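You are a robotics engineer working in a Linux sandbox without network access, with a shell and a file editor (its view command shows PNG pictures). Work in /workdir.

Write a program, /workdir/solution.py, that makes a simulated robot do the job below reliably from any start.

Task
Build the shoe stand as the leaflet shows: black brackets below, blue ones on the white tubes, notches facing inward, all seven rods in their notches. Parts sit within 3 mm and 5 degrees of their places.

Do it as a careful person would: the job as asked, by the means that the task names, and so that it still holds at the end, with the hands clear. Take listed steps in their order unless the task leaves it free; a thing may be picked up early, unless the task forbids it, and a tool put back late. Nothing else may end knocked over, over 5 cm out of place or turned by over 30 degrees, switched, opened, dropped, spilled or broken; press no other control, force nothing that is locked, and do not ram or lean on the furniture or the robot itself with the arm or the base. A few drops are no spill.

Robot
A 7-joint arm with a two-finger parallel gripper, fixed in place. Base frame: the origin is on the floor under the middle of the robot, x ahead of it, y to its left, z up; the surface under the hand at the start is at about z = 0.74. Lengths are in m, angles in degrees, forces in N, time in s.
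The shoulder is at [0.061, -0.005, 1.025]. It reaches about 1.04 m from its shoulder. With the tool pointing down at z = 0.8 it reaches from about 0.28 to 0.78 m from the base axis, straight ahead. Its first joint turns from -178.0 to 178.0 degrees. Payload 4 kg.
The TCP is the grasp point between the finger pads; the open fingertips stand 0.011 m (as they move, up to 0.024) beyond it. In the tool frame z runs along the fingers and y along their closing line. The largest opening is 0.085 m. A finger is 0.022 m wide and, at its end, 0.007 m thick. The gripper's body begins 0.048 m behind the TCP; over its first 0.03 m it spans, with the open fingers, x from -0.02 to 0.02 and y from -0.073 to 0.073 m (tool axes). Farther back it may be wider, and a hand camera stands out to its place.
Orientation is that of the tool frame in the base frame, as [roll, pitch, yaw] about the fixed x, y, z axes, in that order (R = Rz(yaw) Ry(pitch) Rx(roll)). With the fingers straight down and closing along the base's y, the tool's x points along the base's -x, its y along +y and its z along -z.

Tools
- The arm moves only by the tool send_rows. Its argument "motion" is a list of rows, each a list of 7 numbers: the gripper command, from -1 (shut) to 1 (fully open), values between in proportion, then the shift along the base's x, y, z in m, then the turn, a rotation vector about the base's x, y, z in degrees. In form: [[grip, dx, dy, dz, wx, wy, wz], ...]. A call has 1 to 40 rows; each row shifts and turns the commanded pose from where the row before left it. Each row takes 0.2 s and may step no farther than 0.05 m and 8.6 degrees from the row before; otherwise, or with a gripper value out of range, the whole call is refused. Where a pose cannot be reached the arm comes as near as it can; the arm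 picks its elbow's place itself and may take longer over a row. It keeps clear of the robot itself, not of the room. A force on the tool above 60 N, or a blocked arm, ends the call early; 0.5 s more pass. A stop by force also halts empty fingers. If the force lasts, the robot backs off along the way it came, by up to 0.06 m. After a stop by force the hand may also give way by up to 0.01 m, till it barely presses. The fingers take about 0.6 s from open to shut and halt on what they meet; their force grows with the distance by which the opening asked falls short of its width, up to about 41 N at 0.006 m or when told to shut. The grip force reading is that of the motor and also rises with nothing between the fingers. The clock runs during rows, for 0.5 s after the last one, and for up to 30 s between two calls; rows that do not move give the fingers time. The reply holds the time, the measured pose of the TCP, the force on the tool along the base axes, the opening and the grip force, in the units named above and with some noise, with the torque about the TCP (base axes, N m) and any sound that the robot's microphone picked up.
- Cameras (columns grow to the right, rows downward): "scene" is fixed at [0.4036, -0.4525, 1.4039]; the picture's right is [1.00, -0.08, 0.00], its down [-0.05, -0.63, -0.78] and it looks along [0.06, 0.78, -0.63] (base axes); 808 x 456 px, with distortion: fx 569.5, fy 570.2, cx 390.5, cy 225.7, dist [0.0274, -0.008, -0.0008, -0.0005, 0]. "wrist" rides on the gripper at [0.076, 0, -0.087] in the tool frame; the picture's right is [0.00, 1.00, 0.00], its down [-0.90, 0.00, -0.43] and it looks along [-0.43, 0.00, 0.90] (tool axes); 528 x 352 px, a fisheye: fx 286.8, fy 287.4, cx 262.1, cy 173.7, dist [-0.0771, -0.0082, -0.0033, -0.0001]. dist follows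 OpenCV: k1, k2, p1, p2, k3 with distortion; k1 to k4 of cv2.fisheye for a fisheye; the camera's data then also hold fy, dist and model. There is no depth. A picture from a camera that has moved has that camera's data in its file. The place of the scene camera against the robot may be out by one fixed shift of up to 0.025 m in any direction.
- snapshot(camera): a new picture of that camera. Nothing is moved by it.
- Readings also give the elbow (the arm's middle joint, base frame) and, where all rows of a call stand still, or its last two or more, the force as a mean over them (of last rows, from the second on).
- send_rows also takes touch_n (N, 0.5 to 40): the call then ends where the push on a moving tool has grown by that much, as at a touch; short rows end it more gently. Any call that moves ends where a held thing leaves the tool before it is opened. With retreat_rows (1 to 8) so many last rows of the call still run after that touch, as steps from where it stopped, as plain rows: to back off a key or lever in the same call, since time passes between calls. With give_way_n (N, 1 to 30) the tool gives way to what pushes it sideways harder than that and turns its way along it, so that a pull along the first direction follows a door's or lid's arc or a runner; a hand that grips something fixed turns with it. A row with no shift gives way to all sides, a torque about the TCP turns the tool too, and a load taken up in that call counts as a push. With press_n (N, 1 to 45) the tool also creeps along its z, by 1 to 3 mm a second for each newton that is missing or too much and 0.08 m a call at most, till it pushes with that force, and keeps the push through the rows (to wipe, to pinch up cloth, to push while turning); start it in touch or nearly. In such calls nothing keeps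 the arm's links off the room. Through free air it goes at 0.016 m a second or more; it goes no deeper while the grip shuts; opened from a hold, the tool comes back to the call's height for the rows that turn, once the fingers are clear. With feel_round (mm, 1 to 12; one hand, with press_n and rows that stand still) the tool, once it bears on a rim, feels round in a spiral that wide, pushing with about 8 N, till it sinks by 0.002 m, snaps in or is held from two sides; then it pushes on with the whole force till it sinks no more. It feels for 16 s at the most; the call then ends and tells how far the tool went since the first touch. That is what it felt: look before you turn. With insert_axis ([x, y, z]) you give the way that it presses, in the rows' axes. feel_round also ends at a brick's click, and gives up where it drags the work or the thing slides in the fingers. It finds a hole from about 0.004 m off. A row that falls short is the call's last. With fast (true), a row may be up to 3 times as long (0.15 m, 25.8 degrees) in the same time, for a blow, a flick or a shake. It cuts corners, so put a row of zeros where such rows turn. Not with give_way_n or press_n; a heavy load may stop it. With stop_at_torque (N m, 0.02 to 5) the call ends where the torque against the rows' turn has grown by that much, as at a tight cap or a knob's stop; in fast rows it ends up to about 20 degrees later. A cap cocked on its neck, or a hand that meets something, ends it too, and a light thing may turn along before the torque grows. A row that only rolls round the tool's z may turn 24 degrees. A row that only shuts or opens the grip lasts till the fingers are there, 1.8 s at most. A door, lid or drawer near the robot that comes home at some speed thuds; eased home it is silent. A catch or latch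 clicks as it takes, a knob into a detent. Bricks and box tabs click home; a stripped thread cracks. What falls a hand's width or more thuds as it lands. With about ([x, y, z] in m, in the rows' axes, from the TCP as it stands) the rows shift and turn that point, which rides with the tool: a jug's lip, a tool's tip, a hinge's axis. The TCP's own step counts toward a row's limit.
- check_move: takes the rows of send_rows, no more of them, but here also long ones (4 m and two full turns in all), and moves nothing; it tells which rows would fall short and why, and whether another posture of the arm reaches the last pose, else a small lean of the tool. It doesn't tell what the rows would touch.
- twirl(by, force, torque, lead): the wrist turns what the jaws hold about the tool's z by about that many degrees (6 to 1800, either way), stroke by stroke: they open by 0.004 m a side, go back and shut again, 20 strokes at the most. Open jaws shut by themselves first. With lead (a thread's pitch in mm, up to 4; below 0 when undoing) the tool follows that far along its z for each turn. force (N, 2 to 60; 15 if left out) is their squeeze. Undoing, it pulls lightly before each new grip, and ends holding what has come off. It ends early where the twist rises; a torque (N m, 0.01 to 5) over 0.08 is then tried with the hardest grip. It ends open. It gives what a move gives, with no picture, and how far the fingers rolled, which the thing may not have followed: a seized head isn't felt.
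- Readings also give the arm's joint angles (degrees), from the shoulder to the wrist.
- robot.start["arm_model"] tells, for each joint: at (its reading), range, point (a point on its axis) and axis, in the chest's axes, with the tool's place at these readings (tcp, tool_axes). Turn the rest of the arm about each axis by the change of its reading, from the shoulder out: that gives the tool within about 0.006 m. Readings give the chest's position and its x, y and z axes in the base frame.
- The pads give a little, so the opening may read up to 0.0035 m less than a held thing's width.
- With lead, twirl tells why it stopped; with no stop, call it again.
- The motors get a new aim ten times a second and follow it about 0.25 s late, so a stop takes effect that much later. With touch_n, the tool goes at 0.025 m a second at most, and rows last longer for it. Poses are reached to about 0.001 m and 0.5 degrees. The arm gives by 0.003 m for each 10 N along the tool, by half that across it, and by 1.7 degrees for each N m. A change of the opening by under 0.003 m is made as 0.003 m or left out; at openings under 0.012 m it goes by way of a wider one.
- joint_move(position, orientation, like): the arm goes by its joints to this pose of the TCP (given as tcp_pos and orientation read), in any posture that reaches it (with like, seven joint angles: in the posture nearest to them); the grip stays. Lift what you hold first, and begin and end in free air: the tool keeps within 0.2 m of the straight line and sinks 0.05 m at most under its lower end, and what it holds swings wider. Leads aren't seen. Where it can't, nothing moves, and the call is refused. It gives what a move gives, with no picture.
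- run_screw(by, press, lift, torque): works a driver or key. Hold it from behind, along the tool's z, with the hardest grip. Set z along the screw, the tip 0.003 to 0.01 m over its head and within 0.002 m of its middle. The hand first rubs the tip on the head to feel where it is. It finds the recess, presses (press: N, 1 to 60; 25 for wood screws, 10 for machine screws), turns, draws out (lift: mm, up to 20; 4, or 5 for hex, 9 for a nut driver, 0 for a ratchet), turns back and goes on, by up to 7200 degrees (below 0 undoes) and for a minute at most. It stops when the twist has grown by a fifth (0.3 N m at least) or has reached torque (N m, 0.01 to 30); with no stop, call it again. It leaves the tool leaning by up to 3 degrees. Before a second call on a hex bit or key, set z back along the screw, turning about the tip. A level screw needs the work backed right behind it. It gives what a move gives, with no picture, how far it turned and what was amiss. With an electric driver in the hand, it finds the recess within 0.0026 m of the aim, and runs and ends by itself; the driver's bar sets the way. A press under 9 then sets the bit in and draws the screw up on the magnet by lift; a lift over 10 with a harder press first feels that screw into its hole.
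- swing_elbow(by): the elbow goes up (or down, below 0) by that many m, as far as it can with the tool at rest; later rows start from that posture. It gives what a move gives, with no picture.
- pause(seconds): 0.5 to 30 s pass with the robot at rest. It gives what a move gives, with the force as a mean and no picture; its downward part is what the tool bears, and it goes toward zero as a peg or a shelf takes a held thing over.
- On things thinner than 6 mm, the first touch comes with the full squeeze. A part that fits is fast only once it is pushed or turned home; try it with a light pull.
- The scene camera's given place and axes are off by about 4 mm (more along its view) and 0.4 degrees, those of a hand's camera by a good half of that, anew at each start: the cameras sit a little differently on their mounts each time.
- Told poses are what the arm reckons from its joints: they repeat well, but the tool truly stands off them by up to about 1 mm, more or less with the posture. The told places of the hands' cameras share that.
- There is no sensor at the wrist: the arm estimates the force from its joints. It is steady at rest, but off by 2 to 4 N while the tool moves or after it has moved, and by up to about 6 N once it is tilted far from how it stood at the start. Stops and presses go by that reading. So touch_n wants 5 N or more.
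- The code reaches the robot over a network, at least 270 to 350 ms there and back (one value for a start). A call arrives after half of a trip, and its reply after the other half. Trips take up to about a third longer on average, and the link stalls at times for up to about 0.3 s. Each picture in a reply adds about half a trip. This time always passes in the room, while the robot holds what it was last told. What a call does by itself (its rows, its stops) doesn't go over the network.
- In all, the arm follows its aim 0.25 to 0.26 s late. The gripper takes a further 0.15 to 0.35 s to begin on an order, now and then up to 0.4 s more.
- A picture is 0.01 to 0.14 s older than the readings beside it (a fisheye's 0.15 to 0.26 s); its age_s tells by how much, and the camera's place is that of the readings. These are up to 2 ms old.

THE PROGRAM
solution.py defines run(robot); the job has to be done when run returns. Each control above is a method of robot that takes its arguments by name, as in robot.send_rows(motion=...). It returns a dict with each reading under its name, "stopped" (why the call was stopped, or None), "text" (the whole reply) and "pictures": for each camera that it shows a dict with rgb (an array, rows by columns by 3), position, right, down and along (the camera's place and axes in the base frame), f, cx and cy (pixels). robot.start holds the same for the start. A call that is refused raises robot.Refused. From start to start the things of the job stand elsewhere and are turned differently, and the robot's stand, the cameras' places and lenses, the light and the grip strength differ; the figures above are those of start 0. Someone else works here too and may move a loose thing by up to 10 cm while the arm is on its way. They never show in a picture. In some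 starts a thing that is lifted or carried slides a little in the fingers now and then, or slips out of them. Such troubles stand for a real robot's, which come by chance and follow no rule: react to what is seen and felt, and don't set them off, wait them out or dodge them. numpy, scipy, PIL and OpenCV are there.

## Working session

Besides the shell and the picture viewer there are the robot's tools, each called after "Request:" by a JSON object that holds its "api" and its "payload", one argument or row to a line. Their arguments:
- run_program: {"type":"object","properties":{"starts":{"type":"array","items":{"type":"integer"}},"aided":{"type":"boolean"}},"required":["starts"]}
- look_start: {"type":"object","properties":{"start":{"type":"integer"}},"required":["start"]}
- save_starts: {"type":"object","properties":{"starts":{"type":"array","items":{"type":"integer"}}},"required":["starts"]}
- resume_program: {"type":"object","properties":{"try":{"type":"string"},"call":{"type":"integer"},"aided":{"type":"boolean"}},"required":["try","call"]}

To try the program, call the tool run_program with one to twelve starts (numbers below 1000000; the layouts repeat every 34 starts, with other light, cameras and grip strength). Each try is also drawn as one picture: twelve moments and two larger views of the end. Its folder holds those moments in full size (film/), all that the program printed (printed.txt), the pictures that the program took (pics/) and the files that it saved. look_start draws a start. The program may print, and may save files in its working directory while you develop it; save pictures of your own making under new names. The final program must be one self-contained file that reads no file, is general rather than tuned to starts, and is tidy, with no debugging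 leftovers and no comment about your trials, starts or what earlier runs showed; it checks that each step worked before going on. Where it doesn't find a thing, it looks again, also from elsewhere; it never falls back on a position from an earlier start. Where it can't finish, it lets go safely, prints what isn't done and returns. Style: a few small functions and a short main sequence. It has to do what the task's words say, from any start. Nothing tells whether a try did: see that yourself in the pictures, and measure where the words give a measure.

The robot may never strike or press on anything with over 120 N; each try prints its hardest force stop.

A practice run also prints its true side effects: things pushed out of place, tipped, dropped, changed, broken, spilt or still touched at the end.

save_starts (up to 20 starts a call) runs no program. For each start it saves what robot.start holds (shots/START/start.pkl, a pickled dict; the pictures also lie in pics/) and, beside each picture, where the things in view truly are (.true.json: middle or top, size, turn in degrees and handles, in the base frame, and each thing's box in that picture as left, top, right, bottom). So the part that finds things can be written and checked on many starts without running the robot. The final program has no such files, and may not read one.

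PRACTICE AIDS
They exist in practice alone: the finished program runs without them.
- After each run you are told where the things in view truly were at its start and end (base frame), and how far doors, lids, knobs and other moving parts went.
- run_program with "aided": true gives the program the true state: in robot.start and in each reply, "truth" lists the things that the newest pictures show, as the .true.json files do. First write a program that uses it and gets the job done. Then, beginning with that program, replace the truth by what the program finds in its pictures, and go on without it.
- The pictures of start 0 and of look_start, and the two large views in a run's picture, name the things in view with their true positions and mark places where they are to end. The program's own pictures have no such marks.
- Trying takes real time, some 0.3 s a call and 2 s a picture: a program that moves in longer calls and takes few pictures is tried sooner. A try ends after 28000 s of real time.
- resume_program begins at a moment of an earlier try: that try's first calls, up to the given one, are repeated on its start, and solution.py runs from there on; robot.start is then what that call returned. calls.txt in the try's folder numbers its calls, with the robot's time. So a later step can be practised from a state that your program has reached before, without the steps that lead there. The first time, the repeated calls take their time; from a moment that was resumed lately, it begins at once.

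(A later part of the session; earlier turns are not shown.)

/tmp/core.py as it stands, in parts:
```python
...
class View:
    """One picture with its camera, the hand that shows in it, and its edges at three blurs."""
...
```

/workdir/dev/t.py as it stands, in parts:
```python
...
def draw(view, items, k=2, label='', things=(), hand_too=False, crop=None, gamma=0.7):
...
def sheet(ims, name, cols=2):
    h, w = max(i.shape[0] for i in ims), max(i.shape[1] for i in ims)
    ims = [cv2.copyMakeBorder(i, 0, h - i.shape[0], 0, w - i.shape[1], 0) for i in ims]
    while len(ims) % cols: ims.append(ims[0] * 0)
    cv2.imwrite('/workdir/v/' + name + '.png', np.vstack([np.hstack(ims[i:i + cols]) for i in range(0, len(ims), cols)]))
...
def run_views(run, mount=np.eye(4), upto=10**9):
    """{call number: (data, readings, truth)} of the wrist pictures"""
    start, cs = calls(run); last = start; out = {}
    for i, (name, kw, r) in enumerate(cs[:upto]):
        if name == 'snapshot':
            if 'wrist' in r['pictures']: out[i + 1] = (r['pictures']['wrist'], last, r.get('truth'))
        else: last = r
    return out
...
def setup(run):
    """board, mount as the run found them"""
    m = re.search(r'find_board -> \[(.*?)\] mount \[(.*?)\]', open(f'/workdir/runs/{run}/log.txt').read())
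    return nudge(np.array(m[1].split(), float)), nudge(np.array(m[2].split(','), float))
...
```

```bash
cd /workdir && cat src/d_job.py
```

```text
# ---------------------------------------------------------------- the parts and how to hold them

KIT = {'black': 2, 'blue': 2, 'rod': 7, 'tube': 4}
SURE = {'black': 0.24, 'blue': 0.24, 'rod': 0.26, 'tube': 0.22}
HOVER = 55
Grip = collections.namedtuple('Grip', 'cost tool opening width')


def bracket_grips():
    """By the beam, or by the end of a sleeve when the bracket lies on its side."""
    for side, lean, y in itertools.product((90, -90), (20, 10, 0, -10, -20, 35), (0, -30, 30)):
        yield Grip(abs(lean - 20) / 15 + abs(y) / 8, tool(0, y, 12, side, lean), 33, 21)
    for turn, y, flip in itertools.product((0, 180), (-90, 90), (0, 180)):
        yield Grip(12, pose(yaw=turn) @ tool(0, y, 17.5, 0, 60) @ pose(-11, 0, -24, flip), 34, 23)


def rod_grips():
    for lean, depth, z, opening in itertools.product((20, 0), (13, 17, 21), (0, -30, 30, -70, 70), (24, 18)):
        yield Grip((20 - lean) / 10 + (depth - 13) / 2 + abs(z) / 12 + (24 - opening) / 3,
                   pose(z=z, pitch=90) @ tool(0, 0, 0, 0, lean) @ pose(z=-depth), opening, 12)


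def tube_grips():
    """The steep leans serve to stand a lying tube up."""
    for z, opening in itertools.product((60, 30), (30, 20)):
        cost = (60 - z) / 8 + (30 - opening) / 10
        for lean, depth in ((20, 0), (35, 0), (0, -10), (50, 15), (-50, 15), (60, 23), (-60, 23), (75, 21), (-75, 21)):
            yield Grip(cost + abs(lean - 20) / 10, tool(0, 0, z, 0, lean) @ pose(z=-depth), opening, 13)


GRIPS = {kind: sorted(grips(), key=lambda grip: grip.cost) for kind, grips in
         {'black': bracket_grips, 'blue': bracket_grips, 'rod': rod_grips, 'tube': tube_grips}.items()}


def alike(kind, T):
    """The poses in which a part looks and fits the same, each with a cost for using it."""
    if kind in NOTCHES:
        return [(0, T)]
    if abs(T[2, 2]) > 0.95:
        return [(0, frame(T[:3, 3], T[:3, 2] * T[2, 2], pose(yaw=yaw)[:3, 0])) for yaw in range(0, 360, 30)]
    return [(abs(wrap(2 * spin)) / 20, frame(T[:3, 3], T[:3, 2] * end, UP) @ pose(yaw=spin))
            for end in (1, -1) for spin in (0, -20, 20, 180)]


def offset(kind, A, B):
    """Distance and angle between two poses of a part."""
    turn = angle(A[:3, 2], B[:3, 2])
    turn = max(turn, angle(A[:3, 0], B[:3, 0])) if kind in NOTCHES else min(turn, 180 - turn)
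    return norm((A - B)[:3, 3]), turn


class Part:
    def __init__(self, kind, T):
        self.kind, self.shape, self.pose = kind, SHAPES[kind], T

    def sits_at(self, T):
        distance, turn = offset(self.kind, self.pose, T)
        return distance < (5 if self.kind == 'tube' else 3) and turn < 3


# ---------------------------------------------------------------- what is where

class Bench:
    """The board, the pan and the parts as they were last seen."""

    def __init__(self, board):
        self.board, self.pan, self.parts = board, board, []

    def things(self, *but):
        return [(FITTINGS, self.board), (PAN, self.pan)] + [(part.shape, part.pose) for part in self.parts if part not in but]

    def at(self, kind, T):
        return next((part for part in self.parts if part.kind == kind and part.sits_at(T)), None)

    def steps(self):
        return [(kind, self.pan @ T) for kind, T in STEPS]

    def undone(self):
        return [step for step in self.steps() if not self.at(*step)]

    def built(self):
        return [part for step in self.steps() if (part := self.at(*step))]

    def loose(self, kind):
        built = self.built()
        return [part for part in self.parts if part.kind == kind and part not in built]

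    def slots(self, kind):
        return [self.board @ T for T in {'rod': RACK, 'tube': HOLDERS}.get(kind, [])]

    def seats(self, kind):
        """The poses that hold a part of this kind exactly: in the stand, the rack or the holders."""
        return self.slots(kind) + [T for k, T in self.steps() if k == kind]

    def settle(self, part):
        """Takes a part that was seen in a seat to be exactly in it."""
        for seat in filter(part.sits_at, self.seats(part.kind)):
            if part.kind not in NOTCHES:
                seat = frame(seat[:3, 3], seat[:3, 2] * (seat[:3, 2] @ part.pose[:3, 2]), part.pose[:3, 0])
            part.pose = seat

    def follow_pan(self, views, *but):
        """Updates the pan's pose, and with it that of the parts built onto it."""
        built = [part for part in self.built() if part not in but]
        stand = Group([(PAN, np.eye(4))] + [(part.shape, inv(self.pan) @ part.pose) for part in built])
        others = [thing for thing in self.things(*built) if thing[0] is not PAN]
        spreads = [0.2, 0.2, 0.7, 0, 0, 0.05], [3, 3, 0.7, 0, 0, 1], [50, 50, 0.7, 0, 0, 8]
        T, quality, _ = track(stand, self.pan, views, spreads, others)
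        if quality < 0.2:
            raise Mishap('the base pan is not to be seen')
        T[2, 3] = self.pan[2, 3]
        if norm((T - self.pan)[:3, 3]) > 0.7 or angle(T[:3, 0], self.pan[:3, 0]) > 0.25:
            for part in built:
                part.pose = T @ inv(self.pan) @ part.pose
            self.pan = T

    def recheck(self, part, views):
        """Updates a part's pose from the views, or forgets the part if it is not there; tells whether it is."""
        if part.kind in NOTCHES:
            starts, spreads = [part.pose, part.pose @ pose(yaw=180)], [[1, 1, 1, 0.6, 0.6, 0.6], [5, 5, 4, 2, 2, 2]]
        else:
            starts, spreads = [part.pose], [[0.7, 0.7, 0.5, 0.3, 0.3, 0], [3, 3, 4, 1.5, 1.5, 0], [1, 1, 40, 0.4, 0.4, 0]]
        fits = [track(part.shape, T, views, spreads, self.things(part)) for T in starts]
        part.pose, quality, _ = max(fits, key=lambda found: found.support)
        self.settle(part)
        if quality < SURE[part.kind]:
            self.parts.remove(part)
        return part in self.parts

    def sightings(self, kind, views):
        """Fits for a part of this kind that is not known yet: in the empty seats, then anywhere."""
        shape, things = SHAPES[kind], self.things()
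        for T in self.seats(kind):
            if not self.at(kind, T):
                yield fit(shape, T, views, [0.7, 0.7, 0.5, 0.2, 0.2, 0], things)
        for middle, along in streaks(kind, views, self.board, things):
            near = sorted(views, key=lambda view: norm(view.pose[:3, 3] - middle) / 200
                          - view.shows(middle + np.outer([-60, 0, 60], along)).sum())[:4]
            T = frame(middle, along, UP + 1e-3)
            if kind in NOTCHES:
                starts = [T @ pose(yaw=spin) @ pose(roll=end) for spin in (0, 90, 180, 270) for end in (90, -90)]
                yield max((fit(shape, S, near, [5, 6, 5, 2, 3, 2], things) for S in starts), key=lambda found: found.support)
            else:
                yield fit(shape, fit(shape, T, near, [3, 2, 8, 1, 1.5, 0], things).pose, views, [2, 1, 20, 0.5, 1, 0], things)

    def find(self, kind, views):
        """Adds one more part of this kind if the views show one; tells whether they did."""
        best = Fit(None, SURE[kind], 0)
        for found in self.sightings(kind, views):
            best = max(best, found, key=lambda found: found.quality)
            if best.quality > 1.4 * SURE[kind]:
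                break
        if best.pose is not None:
            self.parts.append(Part(kind, best.pose))
            self.settle(self.parts[-1])
        return best.pose is not None

    def take_stock(self, views):
        """Checks the known parts and searches for the others; tells whether the kit is complete."""
        self.follow_pan(views)
        built = self.built()
        for part in list(self.parts):
            if part not in built:
                self.recheck(part, views)
            elif fit(part.shape, part.pose, views, [0.7, 0.7, 0.7, 0.2, 0.2, 0.2], self.things(part)).quality < 0.7 * SURE[part.kind]:
                self.parts.remove(part)
        for kind in ('rod', 'tube', 'black', 'blue'):
            while sum(part.kind == kind for part in self.parts) < KIT[kind] and self.find(kind, views):
                pass
        return len(self.parts) == len(STEPS)


# ---------------------------------------------------------------- ways and grips that keep clear

def gap(bench, shape, poses, *but):
    """The least distance (20 at most) between a shape in any of these poses and everything else."""
    cloud, gaps = np.vstack([apply(T, other.skin) for other, T in bench.things(*but)]), [20]
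    low, high = shape.skin.min(0) - 20, shape.skin.max(0) + 20
    for T in poses:
        points, skin = apply(inv(T), cloud), apply(inv(bench.board) @ T, shape.skin)
        gaps.append(shape.distance(points[np.all((points > low) & (points < high), 1)]).min(initial=20))
        gaps.append(LEAFLET.distance(skin[skin[:, 1] > 160]).min(initial=20))
        skin = skin[skin[:, 2] < 30]
        gaps.append(GROUND.distance(skin).min(initial=20))
        gaps.append(PAN.distance(apply(inv(bench.pan) @ bench.board, skin)).min(initial=20))
    return min(gaps)


def route(bench, A, B, opening, load=None):
    """Corners of the lowest clear way from tool pose A to B; load is a carried shape with its pose in the hand."""
    def clearance(poses):
        carried = gap(bench, load[0], [T @ load[1] for T in poses]) if load else 20
        return min(carried, gap(bench, hand(opening), poses))
    need = min(15, clearance([A, B]) - 2)
    for z in max(A[2, 3], B[2, 3]) + np.arange(0, 301, 25):
        corners = [within_reach(raised(T, z - T[2, 3])) for T in (A, B)] + [B]
        poses = [T for a, b in zip([A, *corners], corners) for T in glide(a, b, 25)]
        if min(posture(T)[1] for T in poses) > min(-0.15, posture(A)[1]) - 0.01 and clearance(poses) > need:
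            return corners
    raise Mishap('there is no clear way')


def ease(bench, T, opening, part):
    """How well the hand can come straight down to this pose; -inf where it can't."""
    joints, room = posture(T)
    least_room = min(room, posture(raised(T, HOVER))[1])
    if least_room < 0 or T[2, 2] > -0.2:
        return -np.inf
    clearance = gap(bench, hand(opening), [raised(T, z) for z in (0, 12, 25, 40, 55, 80, 110)], part)
    return -np.inf if clearance < -1 else min(clearance, 2.5) + 3 * min(least_room, 0.7) + 0.1 * room - abs(joints[6]) / 100


def plan(bench, part, goal):
    """The best grip that serves both where the part is and at the goal, with the part's poses there; or None."""
    for T in (part.pose, goal):
        lifted = gap(bench, part.shape, [raised(T, z) for z in range(8, 100, 8)], part)
        if lifted < min(0, gap(bench, part.shape, [T], part)) - 2:
            return None
    best, choice = -np.inf, None
    for grip in GRIPS[part.kind]:
        if 5 - grip.cost < best:
            break
        value, ends = -grip.cost, []
        for T in (part.pose, goal):
            if value > -np.inf:
                options = [(ease(bench, S @ grip.tool, grip.opening, part) - cost, S) for cost, S in alike(part.kind, T)]
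                worth, S = max(options, key=lambda option: option[0])
                value, ends = value + worth / 2, ends + [S]
        if value > best:
            best, choice = value, (grip, *ends)
    return choice


def rests(bench, part):
    """Free places where a part can be set down, nearest first."""
    if part.kind in NOTCHES:
        spots = [pose(x, -45, 34, yaw) for x in range(215, 430, 30) for yaw in (0, 180)]
        spots += [pose(x, -125, 34, yaw) for x in range(-80, 330, 80) for yaw in (90, -90)]
        spots = [bench.board @ T for T in spots if gap(bench, part.shape, [raised(bench.board @ T, 20)], part) > 19]
    else:
        spots = [T for T in bench.slots(part.kind) if not bench.at(part.kind, T) and gap(bench, part.shape, [raised(T, 12)], part) > 2]
    return sorted(spots, key=lambda T: offset(part.kind, part.pose, T)[0])


# ---------------------------------------------------------------- the work

def look_from(arm, board, x, y, z, heading=90):
    """A picture from high over a point of the board."""
    arm.move(within_reach(board @ tool(x, y, z, heading, 22)))
    arm.raise_elbow()
    return arm.look()


def find_board(arm):
    """The board's exact pose; the wrist camera is calibrated on it."""
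    arm.move(within_reach(raised(arm.pose, max(0, TABLE_Z + 300 - arm.pose[2, 3]))))
    for azimuth in (None, 0, 40, -40, 20, -20):
        view = arm.look('scene') if azimuth is None else look_from(arm, pose(z=TABLE_Z, yaw=azimuth), 430, 0, 320, 0)
        board, quality, _ = fit(BOARD, spot_board(view)[0], [view], [10, 10, 8, 0.3, 0.3, 1.5])
        if quality < 0.22:
            continue
        views = [look_from(arm, pose(*board[:2, 3], TABLE_Z, bearing(board[:, 0])), 0, 0, 300)]
        board, quality, _ = fit(BOARD, spot_board(views[0])[0], views, [6, 6, 1, 0, 0, 1.5])
        if quality > 0.25:
            board = pose(*board[:2, 3], TABLE_Z, bearing(board[:, 0]))
            spots = (0, 30, 215, 0), (260, -10, 250, 70), (0, 0, 215, 90), (0, 30, 215, 180), (-270, -50, 250, 110)
            board, arm.mount = calibrate(BOARD, board, views + [look_from(arm, board, *spot) for spot in spots])
            return board
    raise Mishap('the board was not found')


def survey(arm, bench):
    """Looks over the whole table, from further places while a part is missing."""
    arm.move(within_reach(raised(arm.pose, max(0, TABLE_Z + 285 - arm.pose[2, 3]))))
    arm.jaws(85)
    views = []
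    for spots in (((-290, -50), (-140, -120), (0, -20), (170, -130), (280, -10), (370, -110)),
                  ((450, 20), (180, 60), (0, -150), (-180, 50), (-450, -120))):
        views += [look_from(arm, bench.board, x, y, 285, 90 - x / 12) for x, y in spots]
        if bench.take_stock(views):
            return


def pick(arm, bench, part, grip):
    """Looks at the part twice on the way down, grips it and lifts it; returns its pose in the hand."""
    arm.opening, planned = grip.opening, part.pose
    arm.move(*route(bench, arm.pose, within_reach(raised(planned @ grip.tool, 120)), round(max(arm.opening, arm.width))))
    arm.raise_elbow()
    views = [arm.look()]
    arm.move(raised(planned @ grip.tool, HOVER))
    if not bench.recheck(part, views + [arm.look()]) or np.greater(offset(part.kind, part.pose, planned), (6, 5)).any():
        raise Mishap(f'the {part.kind} is not where it was')
    T = part.pose @ grip.tool
    arm.move(raised(T, HOVER - 10))
    bench.parts.remove(part)
    if arm.feel_down(T) > 5:
        raise Mishap(f'the fingers met something beside the {part.kind}')
    arm.jaws(0)
    if abs(arm.width - grip.width) > 3.5:
        raise Mishap(f'the fingers missed the {part.kind}')
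    miss = inv(arm.pose) @ T
    held = pose(miss[0, 3], 0, miss[2, 3], pitch=np.degrees(miss[0, 2])) @ inv(grip.tool)  # the pads square up the rest
    arm.move(raised(arm.pose, HOVER), step=15)
    return held


def in_hand(arm, part, held):
    """The part's pose in the hand, in case it has slid; a rod's doesn't show."""
    if arm.width < 6:
        raise Mishap(f'the {part.kind} slipped out')
    if part.kind == 'rod':
        return held
    axes = frame(arm.pose[:3, 3], UP, np.cross(UP, arm.pose[:3, 1]))
    spreads = [0.5, 0.2, 0.5, 0.1, 0.2, 0.1], [1.5, 0.2, 6, 0.1, 3, 0.1]
    T, quality, _ = track(part.shape, arm.pose @ held, [arm.look()], spreads, axes=axes)
    return inv(arm.pose) @ T if quality > SURE[part.kind] else held


def place(arm, bench, part, held, goal):
    """Carries the held part to the goal and lowers it, a little to either side if it meets a rim."""
    arm.move(*route(bench, arm.pose, raised(goal @ inv(held), HOVER), round(arm.width), (part.shape, held)))
    for aside in (0, 3, -3, 6, -6):
        held = in_hand(arm, part, held)
        T = goal @ inv(held)
        along = np.cross(UP, T[:3, 1])
        T = pose(*(aside * along / norm(along))) @ T
        arm.move(raised(T, 40))
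        short = arm.feel_down(raised(T, -8)) - 8
        if arm.width < 6:
            raise Mishap(f'the {part.kind} slipped out')
        if short < (10 if part.kind == 'rod' else 16):
            part.pose = goal
            return
        arm.move(raised(T, 45), step=15)
    raise Mishap(f'the {part.kind} would not go in')


def release(arm, bench, part, grip):
    """Opens the fingers, draws back and sees how the part sits."""
    arm.jaws(grip.opening)
    bench.parts.append(part)
    arm.move(raised(arm.pose, HOVER), step=20)
    views = [arm.look()]
    arm.move(within_reach(raised(arm.pose, 120 - HOVER)))
    views.append(arm.look())
    if abs(inv(bench.pan) @ part.pose)[0, 3] < 170:
        bench.follow_pan(views, part)
    if not bench.recheck(part, views):
        raise Mishap(f'the {part.kind} is not where it was put')


def transfer(arm, bench, part, goal):
    """Moves a part to the goal, or back to where it was; tells whether there was a grip for that."""
    choice = plan(bench, part, goal)
    if not choice:
        return False
    grip, part.pose, goal = choice
    held = pick(arm, bench, part, grip)
    try:
        place(arm, bench, part, held, goal)
    except Mishap:
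        if arm.width > 6:
            place(arm, bench, part, held, part.pose)
            release(arm, bench, part, grip)
        raise
    release(arm, bench, part, grip)
    return True


def advance(arm, bench, kind, goal):
    """Brings a loose part of this kind to the goal, or else to a place from which it can get there."""
    def preference(part):
        stored = any(map(part.sits_at, bench.slots(kind)))
        return stored, np.dot(offset(kind, part.pose, goal), [1, kind in NOTCHES])
    for part in sorted(bench.loose(kind), key=preference):
        if transfer(arm, bench, part, goal):
            return
        for rest in rests(bench, part):
            lying, part.pose = part.pose, rest
            onward, part.pose = plan(bench, part, goal), lying
            if onward and transfer(arm, bench, part, rest):
                return
    raise Mishap(f'no {kind} is within reach')


def let_go(arm):
    """Sets down whatever the fingers still hold, and draws the hand back."""
    if arm.opening == 0 and arm.width > 6:
        arm.feel_down(raised(arm.pose, TABLE_Z + 25 - arm.pose[2, 3]))
    if arm.opening == 0:
        arm.jaws(arm.width + 12)
    arm.send(glide(arm.pose, raised(arm.pose, HOVER), 20))


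def build(arm, bench):
    """Takes the leaflet's steps in order; looks over the table anew after each mishap and at the end."""
    setbacks, fewest = 0, len(STEPS)
    while setbacks < 6:
        try:
            survey(arm, bench)
            if not bench.undone():
                return
            for _ in range(2 * len(STEPS)):
                if bench.undone():
                    advance(arm, bench, *bench.undone()[0])
        except Mishap as mishap:
            print(f'Looking again: {mishap}')
            let_go(arm)
        setbacks = 0 if len(bench.undone()) < fewest else setbacks + 1
        fewest = min(fewest, len(bench.undone()))


def run(robot):
    arm, bench = Arm(robot), Bench(np.eye(4))
    try:
        bench = Bench(find_board(arm))
        build(arm, bench)
    except (Mishap, robot.Refused) as reason:
        print(f'Stopped: {reason}')
        let_go(arm)
    undone = [kind for kind, _ in bench.undone()]
    print(f'Not done: {", ".join(undone)}' if undone else 'The shoe stand is built.')
```

```bash
cd /workdir && cat dev/t.py dev/tail.py dev/build.sh && ls dev runs shots | head -120
```

```text
"""dev helpers: load the sources as one module, truth conversion, overlays"""
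import glob, pickle, json, sys, time
import numpy as np, cv2
src = ''.join(open(f).read() for f in sorted(glob.glob('/workdir/src/?_*.py')))
open('/tmp/core.py', 'w').write(src)
sys.path.insert(0, '/tmp')
import core
from core import *
np.set_printoptions(precision=1, suppress=True, linewidth=170)
KIND = {'lower bracket': 'black', 'upper bracket': 'blue', 'shelf rod': 'rod', 'upright tube': 'tube'}
def true_pose(x):
    c = np.array(x['centre']) * 1000
    if x['name'] == 'shelf rod': return pose(*c, x['yaw'], 90)
    return pose(*c, x['yaw'])
def true_parts(truth): return [(KIND[x['name']], true_pose(x)) for x in truth if x['name'] in KIND]
def true_board(truth):
    tubes = np.array([x['centre'] for x in truth if x['name'] == 'upright tube']) * 1000
    rods = np.array([x['centre'] for x in truth if x['name'] == 'shelf rod']) * 1000
    yaw = [x['yaw'] for x in truth if x['name'] == 'upright tube'][0]
    B = pose(yaw=yaw)[:3, :3]
    o = ((tubes.mean(0) - B @ [312, 125, 0]) * 4 + (rods.mean(0) - B @ [-316, 0, 0]) * 7) / 11
    return pose(o[0], o[1], 740, yaw)
def shot(n):
    s = pickle.load(open(f'/workdir/shots/{n}/start.pkl', 'rb'))
    return s, json.load(open(f'/workdir/shots/{n}/pics/000_scene.true.json'))['things']
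def load(name): return pickle.load(open(f'/workdir/runs/{name}/log.pkl', 'rb'))
def six(T): return np.r_[T[:3, 3], Rotation.from_matrix(T[:3, :3]).as_rotvec(degrees=True)]
def draw(view, items, k=2, label='', things=(), hand_too=False, crop=None, gamma=0.7):
    im = (255 * (view.data['rgb'][:, :, ::-1] / 255.) ** gamma).astype(np.uint8)
    im = cv2.resize(im, None, fx=k, fy=k, interpolation=cv2.INTER_CUBIC)
    cols = [(0, 0, 255), (0, 255, 255), (255, 0, 255), (0, 255, 0)]
    for i, it in enumerate(list(items) + ([view.hand] if hand_too else [])):
        shape, T = it[:2]
        P = shape.outline((inv(T) @ view.pose)[:3, 3])[:, 0]; P = apply(T, P)
        if it is not view.hand: P = P[view.shows(P, things)]
        for u in (view.pixels(P) + 0.5) * k - 0.5:
            cv2.circle(im, (int(u[0] * 16), int(u[1] * 16)), 16 if it is not view.hand else 30, it[2] if len(it) > 2 else cols[0 if it is not view.hand else 1], -1, cv2.LINE_AA, 4)
    if crop: im = im[int(crop[1] * k):int(crop[3] * k), int(crop[0] * k):int(crop[2] * k)].copy()
    cv2.putText(im, label, (5, 20), 0, 0.7, (0, 0, 255), 2)
    return im
def sheet(ims, name, cols=2):
    h, w = max(i.shape[0] for i in ims), max(i.shape[1] for i in ims)
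    ims = [cv2.copyMakeBorder(i, 0, h - i.shape[0], 0, w - i.shape[1], 0) for i in ims]
    while len(ims) % cols: ims.append(ims[0] * 0)
    cv2.imwrite('/workdir/v/' + name + '.png', np.vstack([np.hstack(ims[i:i + cols]) for i in range(0, len(ims), cols)]))
def campose(d):
    T = np.eye(4); T[:3] = np.c_[d['right'], d['down'], d['along'], np.multiply(d['position'], 1000)]; return T
def old_view(run, name, mount=np.eye(4), w=None, L={}):
    if run not in L: L[run] = dict(load(run))
    s = shot(int(run.split('start')[1]))[0]
    d = L[run][name]['pictures']['wrist']
    T = campose(d) @ inv(inv(tool_pose(s)) @ campose(s['pictures']['wrist']))
    if w is None:
        w = {'l': 34, 'u': 34, 'r': 24, 't': 30}.get(name[0], 85) if '_' in name else 85
        if name.endswith(('shut', 'above')): w = {'l': 21, 'u': 21, 'r': 12, 't': 13}[name[0]]
    v = View(d, {'width': w / 1000, 'tcp_pos': T[:3, 3] / 1000, 'orientation': Rotation.from_matrix(T[:3, :3]).as_euler('xyz', degrees=True)}, mount)
    v.truth = L[run][name]['truth']
    return v
def calls(run): return pickle.load(open(f'/workdir/runs/{run}/calls.pkl', 'rb'))
def run_views(run, mount=np.eye(4), upto=10**9):
    """{call number: (data, readings, truth)} of the wrist pictures"""
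    start, cs = calls(run); last = start; out = {}
    for i, (name, kw, r) in enumerate(cs[:upto]):
        if name == 'snapshot':
            if 'wrist' in r['pictures']: out[i + 1] = (r['pictures']['wrist'], last, r.get('truth'))
        else: last = r
    return out
import re
def setup(run):
    """board, mount as the run found them"""
    m = re.search(r'find_board -> \[(.*?)\] mount \[(.*?)\]', open(f'/workdir/runs/{run}/log.txt').read())
    return nudge(np.array(m[1].split(), float)), nudge(np.array(m[2].split(','), float))
def views_of(run, lo, hi):
    B, M = setup(run); return B, [View(d, r, M) for i, (d, r, _) in run_views(run).items() if lo <= i <= hi]
def loc(B, T, kind):
    L = inv(B) @ T
    if kind in ('rod', 'tube'): return f'{L[:3, 3]} ax{np.array([bearing(L[:, 2]), angle(L[:3, 2], UP)])}'
    return f'{L[:3, 3]} rpy{Rotation.from_matrix(L[:3, :3]).as_euler("xyz", degrees=True)}'


# ======================= dev harness (not part of the final program) =======================
import pickle as _pk, time as _time, traceback as _tb
_out = open('log.txt', 'w')
_st = {'board': np.eye(4), 'calls': [], 'arm': None, 'bench': None}
np.set_printoptions(precision=1, suppress=True, linewidth=200)
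def _log(*a): print(f"[{len(_st['calls'])} t{_st.get('t', 0):.0f} c{_time.process_time():.0f}]", *a, file=_out, flush=True)
def _six(T): return np.r_[T[:3, 3], Rotation.from_matrix(T[:3, :3]).as_rotvec(degrees=True)]
def _loc(T, kind=None):
    L = inv(_st['board']) @ T
    if kind in ('rod', 'tube'): return f'{L[:3, 3]} ax{np.array([bearing(L[:, 2]), angle(L[:3, 2], UP)])}'
    return f'{L[:3, 3]} rpy{Rotation.from_matrix(L[:3, :3]).as_euler("xyz", degrees=True)}'
class _Proxy:
    def __init__(s, robot): s._r = robot; s.start = robot.start; s.Refused = robot.Refused
    def __getattr__(s, name):
        def call(**kw):
            r = getattr(s._r, name)(**kw)
            _st['calls'].append((name, kw, r)); _st['t'] = r.get('time_s', _st.get('t', 0))
            if r.get('truth') is not None: _st['truth'] = r['truth']
            if name in ('joint_move', 'swing_elbow'): _log(name, r['joint angles'])
            if name == 'send_rows' and (r['stopped'] or len(kw) > 1 or 'reach' in r['text']):
                extra = [l for l in r['text'].split('\n') if l.split(':')[0] not in ('time_s', 'tcp_pos', 'orientation', 'ft_force', 'wrist_torque', 'width', 'grasp_force', 'joint angles', 'elbow', 'chest position', 'chest axes', "joints allow a turn about the tool's z of")]
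                _log('   rows', len(kw['motion']), [k for k in kw if k != 'motion'], (inv(_st['board']) @ tool_pose(r))[:3, 3], 'F', r['ft_force'], 'w', r['width'], ' '.join(extra)[:230].replace('the force on the tool changed by as much as was asked', 'touch'))
            return r
        return call
_fit = fit
def fit(shape, T, views, spread, things=(), axes=None):
    res = F, q, sup = _fit(shape, T, views, spread, things, axes)
    kind = next((k for k, s in SHAPES.items() if s is shape), 'board' if shape is BOARD else 'pan')
    A = T if axes is None else axes
    _log('      fit', kind, len(views), 'v', _loc(F, kind), 'moved', _six(inv(A) @ F @ inv(T) @ A), f'q {q:.2f} s {sup:.0f}', 'HAND' if axes is not None else '')
    return res
def _trace(name, before=None, after=None):
    f = globals()[name]
    def g(*a, **k):
        _log(name, before(*a, **k) if before else '')
        try: r = f(*a, **k)
        except Mishap as e:
            _log('MISHAP in', name, e); raise
        if after: _log(name, '->', after(r, *a, **k))
        return r
    globals()[name] = g
def _board(r, arm):
    _st['board'] = r; return f'{_six(r)} mount {_six(arm.mount).round(2).tolist()}'
def _stock(r, arm, bench):
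    _st['bench'] = bench; return f'{len(bench.parts)} parts, undone {len(bench.undone())} pan {_loc(bench.pan)}' + ''.join(f'\n     {p.kind} {_loc(p.pose, p.kind)}' for k in KIT for p in bench.loose(k) if not any(map(p.sits_at, bench.slots(k))))
_trace('find_board', None, _board)
_trace('survey', None, _stock)
_trace('pick', lambda arm, bench, part, grip: f'{part.kind} {_loc(part.pose, part.kind)} cost {grip.cost:.1f} tool {_loc(part.pose @ grip.tool)}')
_trace('release', None, lambda r, arm, bench, part, grip: f'{part.kind} {_loc(part.pose, part.kind)} pan {_loc(bench.pan)} undone {len(bench.undone())}')
_trace('place', lambda arm, bench, part, held, goal: f'{part.kind} {_loc(goal, part.kind)} w {arm.width:.1f} tool {_loc(goal @ inv(held))}')
_run = run
def run(robot):
    try: _run(_Proxy(robot))
    except Exception:
        _log(_tb.format_exc()); print(_tb.format_exc()[-150:])
    _log('END'); _pk.dump((robot.start, _st['calls']), open('calls.pkl', 'wb'))
#!/bin/bash
cd /workdir
if [ "$1" = final ]; then cat src/?_*.py > solution.py; else cat src/?_*.py dev/tail.py $1 > solution.py; fi
python -c "import ast;ast.parse(open('solution.py').read())" && wc -l solution.py
dev:
aided_v1.py
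base.py
build.sh
cam.py
exp1.py
show.py
t.py
t1.py
t10.py
t11.py
t12.py
t13.py
t14.py
t15.py
t2.py
t3.py
t4.py
t5.py
t6.py
t7.py
t8.py
t9.py
tail.py

runs:
003_start12
004_start14
005_start16
006_start16
007_start1
007_start10
007_start2
007_start5
007_start6
007_start7
008_start1
008_start12
008_start6
009_start12
009_start4
010_start1
010_start12
010_start6
011_start12
011_start16
011_start3
011_start6

shots:
0
1
10
11
12
13
14
15
16
17
18
19
2
20
21
22
23
24
25
26
27
28
29
3
30
31
32
33
4
5
6
7
8
9
```

```bash
cd /workdir && cat dev/t14.py dev/t15.py dev/t7.py; ls runs/011* ; ls start0/pics
```

```text
from t import *
kind=sys.argv[1]
name={'tube':'upright tube','black':'lower bracket','blue':'upper bracket'}[kind]
for run in sys.argv[2:]:
    B,M=setup(run); rv=run_views(run)
    log=open(f'/workdir/runs/{run}/log.txt').read()
    hov=sorted({int(m[1]) for m in re.finditer(r'^\[(\d+) [^\]]*\]\s+fit '+kind+' .*HAND', log, re.M)})
    for k in hov:
        v=View(rv[k][0],rv[k][1],M); A=v.hand[1]
        x=min([x for x in rv[k][2] if x['name']==name],key=lambda x:norm(np.multiply(x['centre'],1000)-A[:3,3]))
        lean=np.degrees(np.arcsin(A[2,0]))
        if abs(lean-20)>6: continue
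        axes=frame(A[:3,3],UP,np.cross(UP,A[:3,1]))
        T0=axes@pose(z=-60)
        out=[]
        for s in range(0,31,6):
            f=fit(SHAPES[kind],raised(T0,-s),[v],[0.6,0.2,3,0.1,2,0.1],axes=axes)
            d=six(inv(axes)@f.pose@inv(T0)@axes)
            out.append((f.support,f'{-d[2]:.0f}/{d[4]:.1f}:{f.support:.0f}'))
        c=apply(inv(T0),np.multiply(x['centre'],1000))[0]
        print(run[4:],k,'true',c,x['tilt'],'|',' '.join(o[1] for o in out),'| best',max(out)[1])
for n in (3,16):
    B,M=setup(f'011_start{n}')
    for k,(d,r,tr) in run_views(f'011_start{n}').items():
        L=[x for x in tr if 'leaflet' in x['name']]
        if L: print(L[0], apply(inv(B),np.multiply(L[0]['centre'],1000))); break
from t import *
import cProfile, pstats
B,views=views_of('011_start3',15,28)
bench=Bench(B); t=time.time(); c=time.process_time()
cProfile.run('bench.take_stock(views)','/tmp/prof')
print(time.time()-t,time.process_time()-c,len(bench.parts))
pstats.Stats('/tmp/prof').sort_stats('tottime').print_stats(9)
from t import *
# planning only, on true layouts
for n in map(int, sys.argv[1:]):
    s, tr = shot(n); B = true_board(tr); bench = Bench(B)
    bench.parts = [Part(k, T) for k, T in true_parts(tr) if k in NOTCHES] + [Part('rod', B @ T) for T in RACK] + [Part('tube', B @ T) for T in HOLDERS]
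    cur = B @ tool(400, -110, 280, 90, 22); t = time.time(); out = []
    while bench.undone():
        kind, goal = bench.undone()[0]
        parts = sorted(bench.loose(kind), key=lambda part: np.dot(offset(kind, part.pose, goal), [1, kind in NOTCHES]))
        for part in parts:
            ch = plan(bench, part, goal)
            if ch: break
        else: out.append('NOPLAN'); parts[0].pose = goal; continue
        grip, part.pose, goal = ch
        A, Z = part.pose @ grip.tool, goal @ grip.tool
        try:
            r1 = route(bench, cur, within_reach(raised(A, 120)), grip.opening)
            bench.parts.remove(part)
            r2 = route(bench, raised(A, 55), raised(Z, 55), grip.width, (part.shape, inv(grip.tool)))
        except Mishap: out.append('NOROUTE')
        bench.parts.append(part)
        h = lambda T: round(bearing((inv(B) @ T)[:, 0]))
        out.append(f"{kind[:3]} c{grip.cost:.1f} h{h(A)}>{h(Z)} z{round(r2[0][2,3]-740)}")
        part.pose = goal; cur = within_reach(raised(Z, 120))
    print(n, round(time.time() - t), ' | '.join(out))
runs/011_start12:
calls.pkl
calls.txt
film
film.png
log.txt
pics
printed.txt
solution.py

runs/011_start16:
calls.pkl
calls.txt
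film
film.png
log.txt
pics
printed.txt
solution.py

runs/011_start3:
calls.pkl
calls.txt
film
film.png
log.txt
pics
printed.txt
solution.py

runs/011_start6:
calls.pkl
calls.txt
film
film.png
log.txt
pics
printed.txt
solution.py
000_scene.json
000_scene.png
000_wrist.json
000_wrist.png
```

View /workdir/runs/011_start16/film.png

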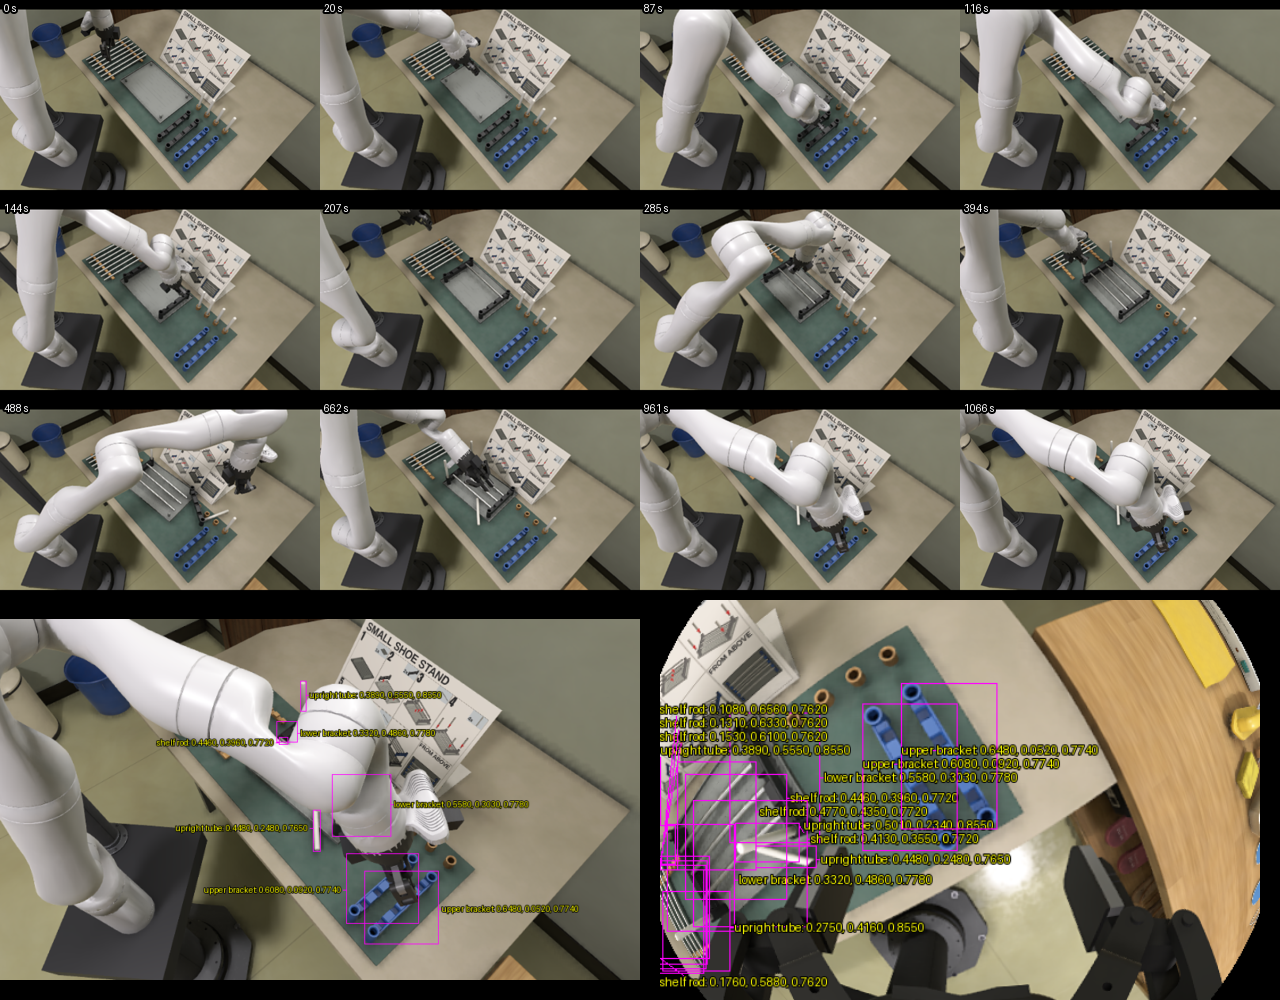

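```bash
cd /workdir && grep -n "HAND\|place\|touch" runs/011_start16/log.txt | sed -n 1,60p | cut -c1-200
```

```text
238:[35 t91 c130]    rows 12 ['touch_n'] [227.3 -45.   45.5] F [1.9, -0.1, 1.6] w 0.0333 
239:[37 t94 c130] place black [-145.   35.   38.] rpy[ 0.  0. -0.] w 20.8 tool [-145.    35.2   50.1] rpy[180.  -20.1  90. ]
240:[41 t99 c130]       fit black 1 v [-145.    34.    93.4] rpy[-0.1  0.4  0. ] moved [-0.1  0.5  0.9 -0.  -0.  -0. ] q 0.50 s 73 HAND
241:[41 t99 c130]       fit black 1 v [-145.    33.9   94.3] rpy[-0.9  0.3  0. ] moved [-0.1  0.5  1.8 -0.   0.8 -0. ] q 0.54 s 77 HAND
242:[43 t104 c130]    rows 12 ['touch_n'] [-144.7   35.7   49.5] F [-0.4, -0.1, 3.7] w 0.0208 stopped in row 12: touch; the commanded pose now lies on the row's line, as far along as the tool got
257:[55 t126 c134]    rows 12 ['touch_n'] [283.8 -45.6  46.1] F [1.2, 1.1, 0.7] w 0.0333 
258:[57 t129 c134] place black [145.  35.  38.] rpy[  0.   0. 180.] w 20.8 tool [145.   34.6  50.5] rpy[180.  -19.8  90. ]
259:[61 t134 c135]       fit black 1 v [143.6  34.9  92.5] rpy[  0.3   0.1 180. ] moved [-0.   0.3 -0.1  0.   0.   0. ] q 0.53 s 78 HAND
260:[61 t134 c135]       fit black 1 v [143.7  35.5  90.5] rpy[  -1.1    0.1 -180. ] moved [ 0.2  0.2 -2.   0.  -1.4  0. ] q 0.53 s 82 HAND
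261:[63 t140 c135]    rows 13 ['touch_n'] [145.1  35.4  50.4] F [1.9, 0.2, 1.7] w 0.0208 stopped in row 13: touch; the commanded pose now lies on the row's line, as far along as the tool got
275:[75 t160 c139]    rows 12 ['touch_n'] [-219.9   -4.7   33.8] F [0.5, 0.9, 1.8] w 0.024 
276:[77 t163 c139] place rod [ 0. 87. 46.] ax[-0. 90.] w 12.2 tool [ 4.5 87.  58. ] rpy[-180.   -19.8  180. ]
277:[82 t173 c139]    rows 12 ['touch_n'] [ 5.3 87.3 57.9] F [-0.3, -0.7, 2.7] w 0.0122 stopped in row 12: touch; the commanded pose now lies on the row's line, as far along as the tool got
290:[94 t195 c143]    rows 12 ['touch_n'] [-252.3   -4.5   33.4] F [2.0, -0.3, 0.9] w 0.0237 
344:[119 t266 c179]    rows 12 ['touch_n'] [-251.5   -3.2   33.5] F [2.3, 0.6, 2.2] w 0.0237 
345:[121 t269 c179] place rod [ 0. 35. 46.] ax[-0. 90.] w 12.2 tool [ 3.3 35.  57.7] rpy[-180.   -20.3  180. ]
346:[126 t280 c179]    rows 13 ['touch_n'] [ 3.8 35.6 57.9] F [1.2, 0.7, 1.6] w 0.0122 stopped in row 13: touch; the commanded pose now lies on the row's line, as far along as the tool got
359:[138 t302 c184]    rows 12 ['touch_n'] [-284.2   -4.3   34.7] F [1.3, 0.3, 1.2] w 0.0237 
360:[140 t305 c184] place rod [  0. -17.  46.] ax[-0. 90.] w 12.2 tool [  4.3 -17.   58.7] rpy[-180.   -19.6  180. ]
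361:[145 t316 c184]    rows 12 ['touch_n'] [  3.7 -16.8  58.6] F [0.2, 0.7, 1.4] w 0.0122 stopped in row 12: touch; the commanded pose now lies on the row's line, as far along as the tool got
374:[158 t341 c190]    rows 12 ['touch_n'] [228.9 124.5 141.1] F [1.5, 1.4, 1.9] w 0.0294 
375:[160 t344 c190] place tube [-145.  125.  115.] ax[-110.8    0. ] w 13.1 tool [-144.9  124.7  175.1] rpy[180. -20. 105.]
376:[164 t349 c190]       fit tube 1 v [-144.5  126.3  169.3] ax[-84.8   0.4] moved [ 0.5  0.4 -0.2  0.1 -0.1  0. ] q 0.41 s 35 HAND
377:[164 t349 c190]       fit tube 1 v [-144.6  126.4  168.4] ax[-80.4   0.8] moved [ 0.2  0.4 -1.   0.1 -0.5 -0. ] q 0.42 s 36 HAND
378:[166 t354 c190]    rows 13 ['touch_n'] [-144.5  124.7  175. ] F [1.2, 1.9, 1.5] w 0.0131 stopped in row 13: touch; the commanded pose now lies on the row's line, as far along as the tool got
391:[178 t379 c196]    rows 12 ['touch_n'] [283.7 125.4 140.7] F [1.2, 0.2, 1.7] w 0.0301 
392:[180 t382 c196] place tube [-145.  -55.  115.] ax[-110.8    0. ] w 13.1 tool [-145.2  -54.4  174.9] rpy[180. -20. 105.]
393:[184 t389 c197]       fit tube 1 v [-144.9  -54.8  169.7] ax[-64.6   0.2] moved [-0.1  0.1  0.2  0.  -0.2 -0. ] q 0.44 s 42 HAND
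394:[184 t389 c197]       fit tube 1 v [-144.9  -54.7  169.7] ax[-69.5   0.3] moved [-0.1  0.2  0.1  0.  -0.3 -0. ] q 0.45 s 43 HAND
395:[186 t394 c197]    rows 13 ['touch_n'] [-145.2  -54.3  174.8] F [1.2, 2.5, 2.3] w 0.0131 stopped in row 13: touch; the commanded pose now lies on the row's line, as far along as the tool got
408:[198 t422 c208]    rows 12 ['touch_n'] [339.7 125.  140.7] F [1.4, 0.7, 3.4] w 0.0301 
409:[200 t425 c208] place tube [145. -55. 115.] ax[-110.8    0. ] w 12.8 tool [145.  -55.  174.8] rpy[180. -20.  75.]
410:[204 t430 c208]       fit tube 1 v [144.9 -54.5 169.2] ax[94.3  0.3] moved [ 0.3  0.1  0.  -0.  -0.1  0. ] q 0.32 s 27 HAND
411:[204 t430 c208]       fit tube 1 v [145.2 -53.3 177.2] ax[-107.3    1.6] moved [-0.4  0.1  7.9  0.  -2.  -0. ] q 0.39 s 36 HAND
412:[206 t434 c208]    rows 12 ['touch_n'] [145.1 -54.2 192.5] F [2.4, 2.9, 0.8] w 0.0128 stopped in row 6: touch; the commanded pose now lies on the row's line, as far along as the tool got
413:[208 t435 c208]       fit tube 1 v [144.8 -56.1 160. ] ax[8.8 0.2] moved [ 0.   0.2  0.1  0.  -0.  -0. ] q 0.30 s 23 HAND
414:[208 t435 c208]       fit tube 1 v [145.1 -54.4 160.7] ax[-98.9   2. ] moved [-0.1  0.2  0.8  0.1 -2.1 -0. ] q 0.42 s 37 HAND
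415:[210 t439 c208]    rows 12 ['touch_n'] [146.6 -51.  192.2] F [1.2, 1.1, 3.0] w 0.0128 stopped in row 6: touch; the commanded pose now lies on the row's line, as far along as the tool got
416:[212 t440 c208]       fit tube 1 v [145.8 -51.9 159.9] ax[-138.9    0.2] moved [ 0.6  0.1 -0.2  0.1 -0.2  0. ] q 0.39 s 33 HAND
417:[212 t440 c208]       fit tube 1 v [145.7 -52.1 157.1] ax[-126.6    0.4] moved [ 0.2  0.2 -2.9  0.  -0.3  0. ] q 0.43 s 38 HAND
418:[214 t444 c208]    rows 13 ['touch_n'] [144.9 -58.1 192.1] F [2.3, 1.3, 1.0] w 0.0128 stopped in row 7: touch; the commanded pose now lies on the row's line, as far along as the tool got
419:[216 t445 c208]       fit tube 1 v [144.5 -57.6 160.2] ax[159.8   0.2] moved [ 0.6  0.  -0.1 -0.  -0.  -0. ] q 0.32 s 25 HAND
420:[216 t445 c208]       fit tube 1 v [144.9 -55.7 153.4] ax[-109.1    2.7] moved [ 0.1  0.1 -6.9  0.  -2.7 -0. ] q 0.47 s 43 HAND
421:[218 t449 c208]    rows 12 ['touch_n'] [147.4 -48.5 192. ] F [2.5, 1.5, 1.0] w 0.0128 stopped in row 8: touch; the commanded pose now lies on the row's line, as far along as the tool got
422:[220 t450 c208]       fit tube 1 v [146.7 -50.7 161.2] ax[101.5   0.3] moved [-0.4 -0.1  0.1 -0.1  0.1 -0. ] q 0.35 s 28 HAND
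423:[220 t450 c208]       fit tube 1 v [146.8 -50.5 157.8] ax[82.1  1.2] moved [ 0.7 -0.1 -3.3 -0.1  1.1 -0. ] q 0.40 s 34 HAND
424:[222 t454 c208]    rows 12 ['touch_n'] [143.1 -60.1 197.9] F [3.3, 2.1, 0.1] w 0.0128 stopped in row 6: touch; the commanded pose now lies on the row's line, as far along as the tool got
425:[223 t456 c208] MISHAP in place the tube would not go in
426:[223 t456 c208] place tube [340. 125.  81.] ax[-154.1    0. ] w 12.8 tool [340.  125.  140.8] rpy[180. -20.  75.]
427:[226 t459 c209]       fit tube 1 v [339.4 125.4 136.5] ax[-53.7   0.1] moved [ 0.2  0.4 -0.1  0.  -0.   0. ] q 0.10 s -3 HAND
428:[226 t459 c209]       fit tube 1 v [340.1 127.4 142.6] ax[-104.6    2.5] moved [-0.3  0.2  6.   0.  -2.5  0. ] q 0.23 s 14 HAND
429:[228 t464 c209]    rows 13 ['touch_n'] [339.8 125.9 157.8] F [1.6, 0.9, 2.2] w 0.0131 stopped in row 8: touch; the commanded pose now lies on the row's line, as far along as the tool got
430:[230 t465 c209]       fit tube 1 v [340.  124.9 125.8] ax[-69.9   0.4] moved [ 0.5  0.  -0.1  0.  -0.1  0. ] q 0.11 s -1 HAND
431:[230 t465 c209]       fit tube 1 v [340.6 126.4 130.3] ax[-99.9   2.4] moved [ 0.2 -0.1  4.3  0.  -2.2 -0. ] q 0.24 s 16 HAND
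432:[232 t469 c209]    rows 13 ['touch_n'] [341.  128.1 156.3] F [1.4, 0.2, 1.2] w 0.0131 stopped in row 7: touch; the commanded pose now lies on the row's line, as far along as the tool got
433:[234 t470 c209]       fit tube 1 v [340.8 128.2 126.1] ax[-76.3   0.4] moved [ 0.7  0.  -0.1 -0.  -0.2 -0. ] q 0.20 s 11 HAND
434:[234 t470 c209]       fit tube 1 v [340.8 128.4 125.5] ax[-94.2   1. ] moved [ 0.3  0.1 -0.8 -0.  -0.9 -0. ] q 0.23 s 14 HAND
435:[236 t474 c209]    rows 13 ['touch_n'] [339.  122.3 155.1] F [3.5, 1.1, 0.9] w 0.0131 stopped in row 8: touch; the commanded pose now lies on the row's line, as far along as the tool got
436:[238 t476 c209]       fit tube 1 v [339.3 121.5 126.5] ax[85.7  0.4] moved [ 0.1  0.   0.1  0.  -0.1 -0. ] q 0.10 s -3 HAND
437:[238 t476 c209]       fit tube 1 v [339.9 124.7 119.9] ax[-105.8    2.8] moved [ 0.7  0.2 -6.6  0.1 -3.2  0. ] q 0.23 s 13 HAND
```

```bash
cd /workdir/dev && cat > t16.py <<'E'
from t import *
B,M=setup('011_start16'); rv=run_views('011_start16')
ims=[]
for k in (164,184,204,208):
    v=View(rv[k][0],rv[k][1],M)
    ims.append(draw(v,[],k=3,label=str(k),crop=(160,60,370,352)))
sheet(ims,'inhand',4)
E
python t16.py
```

```text
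(no output)
```

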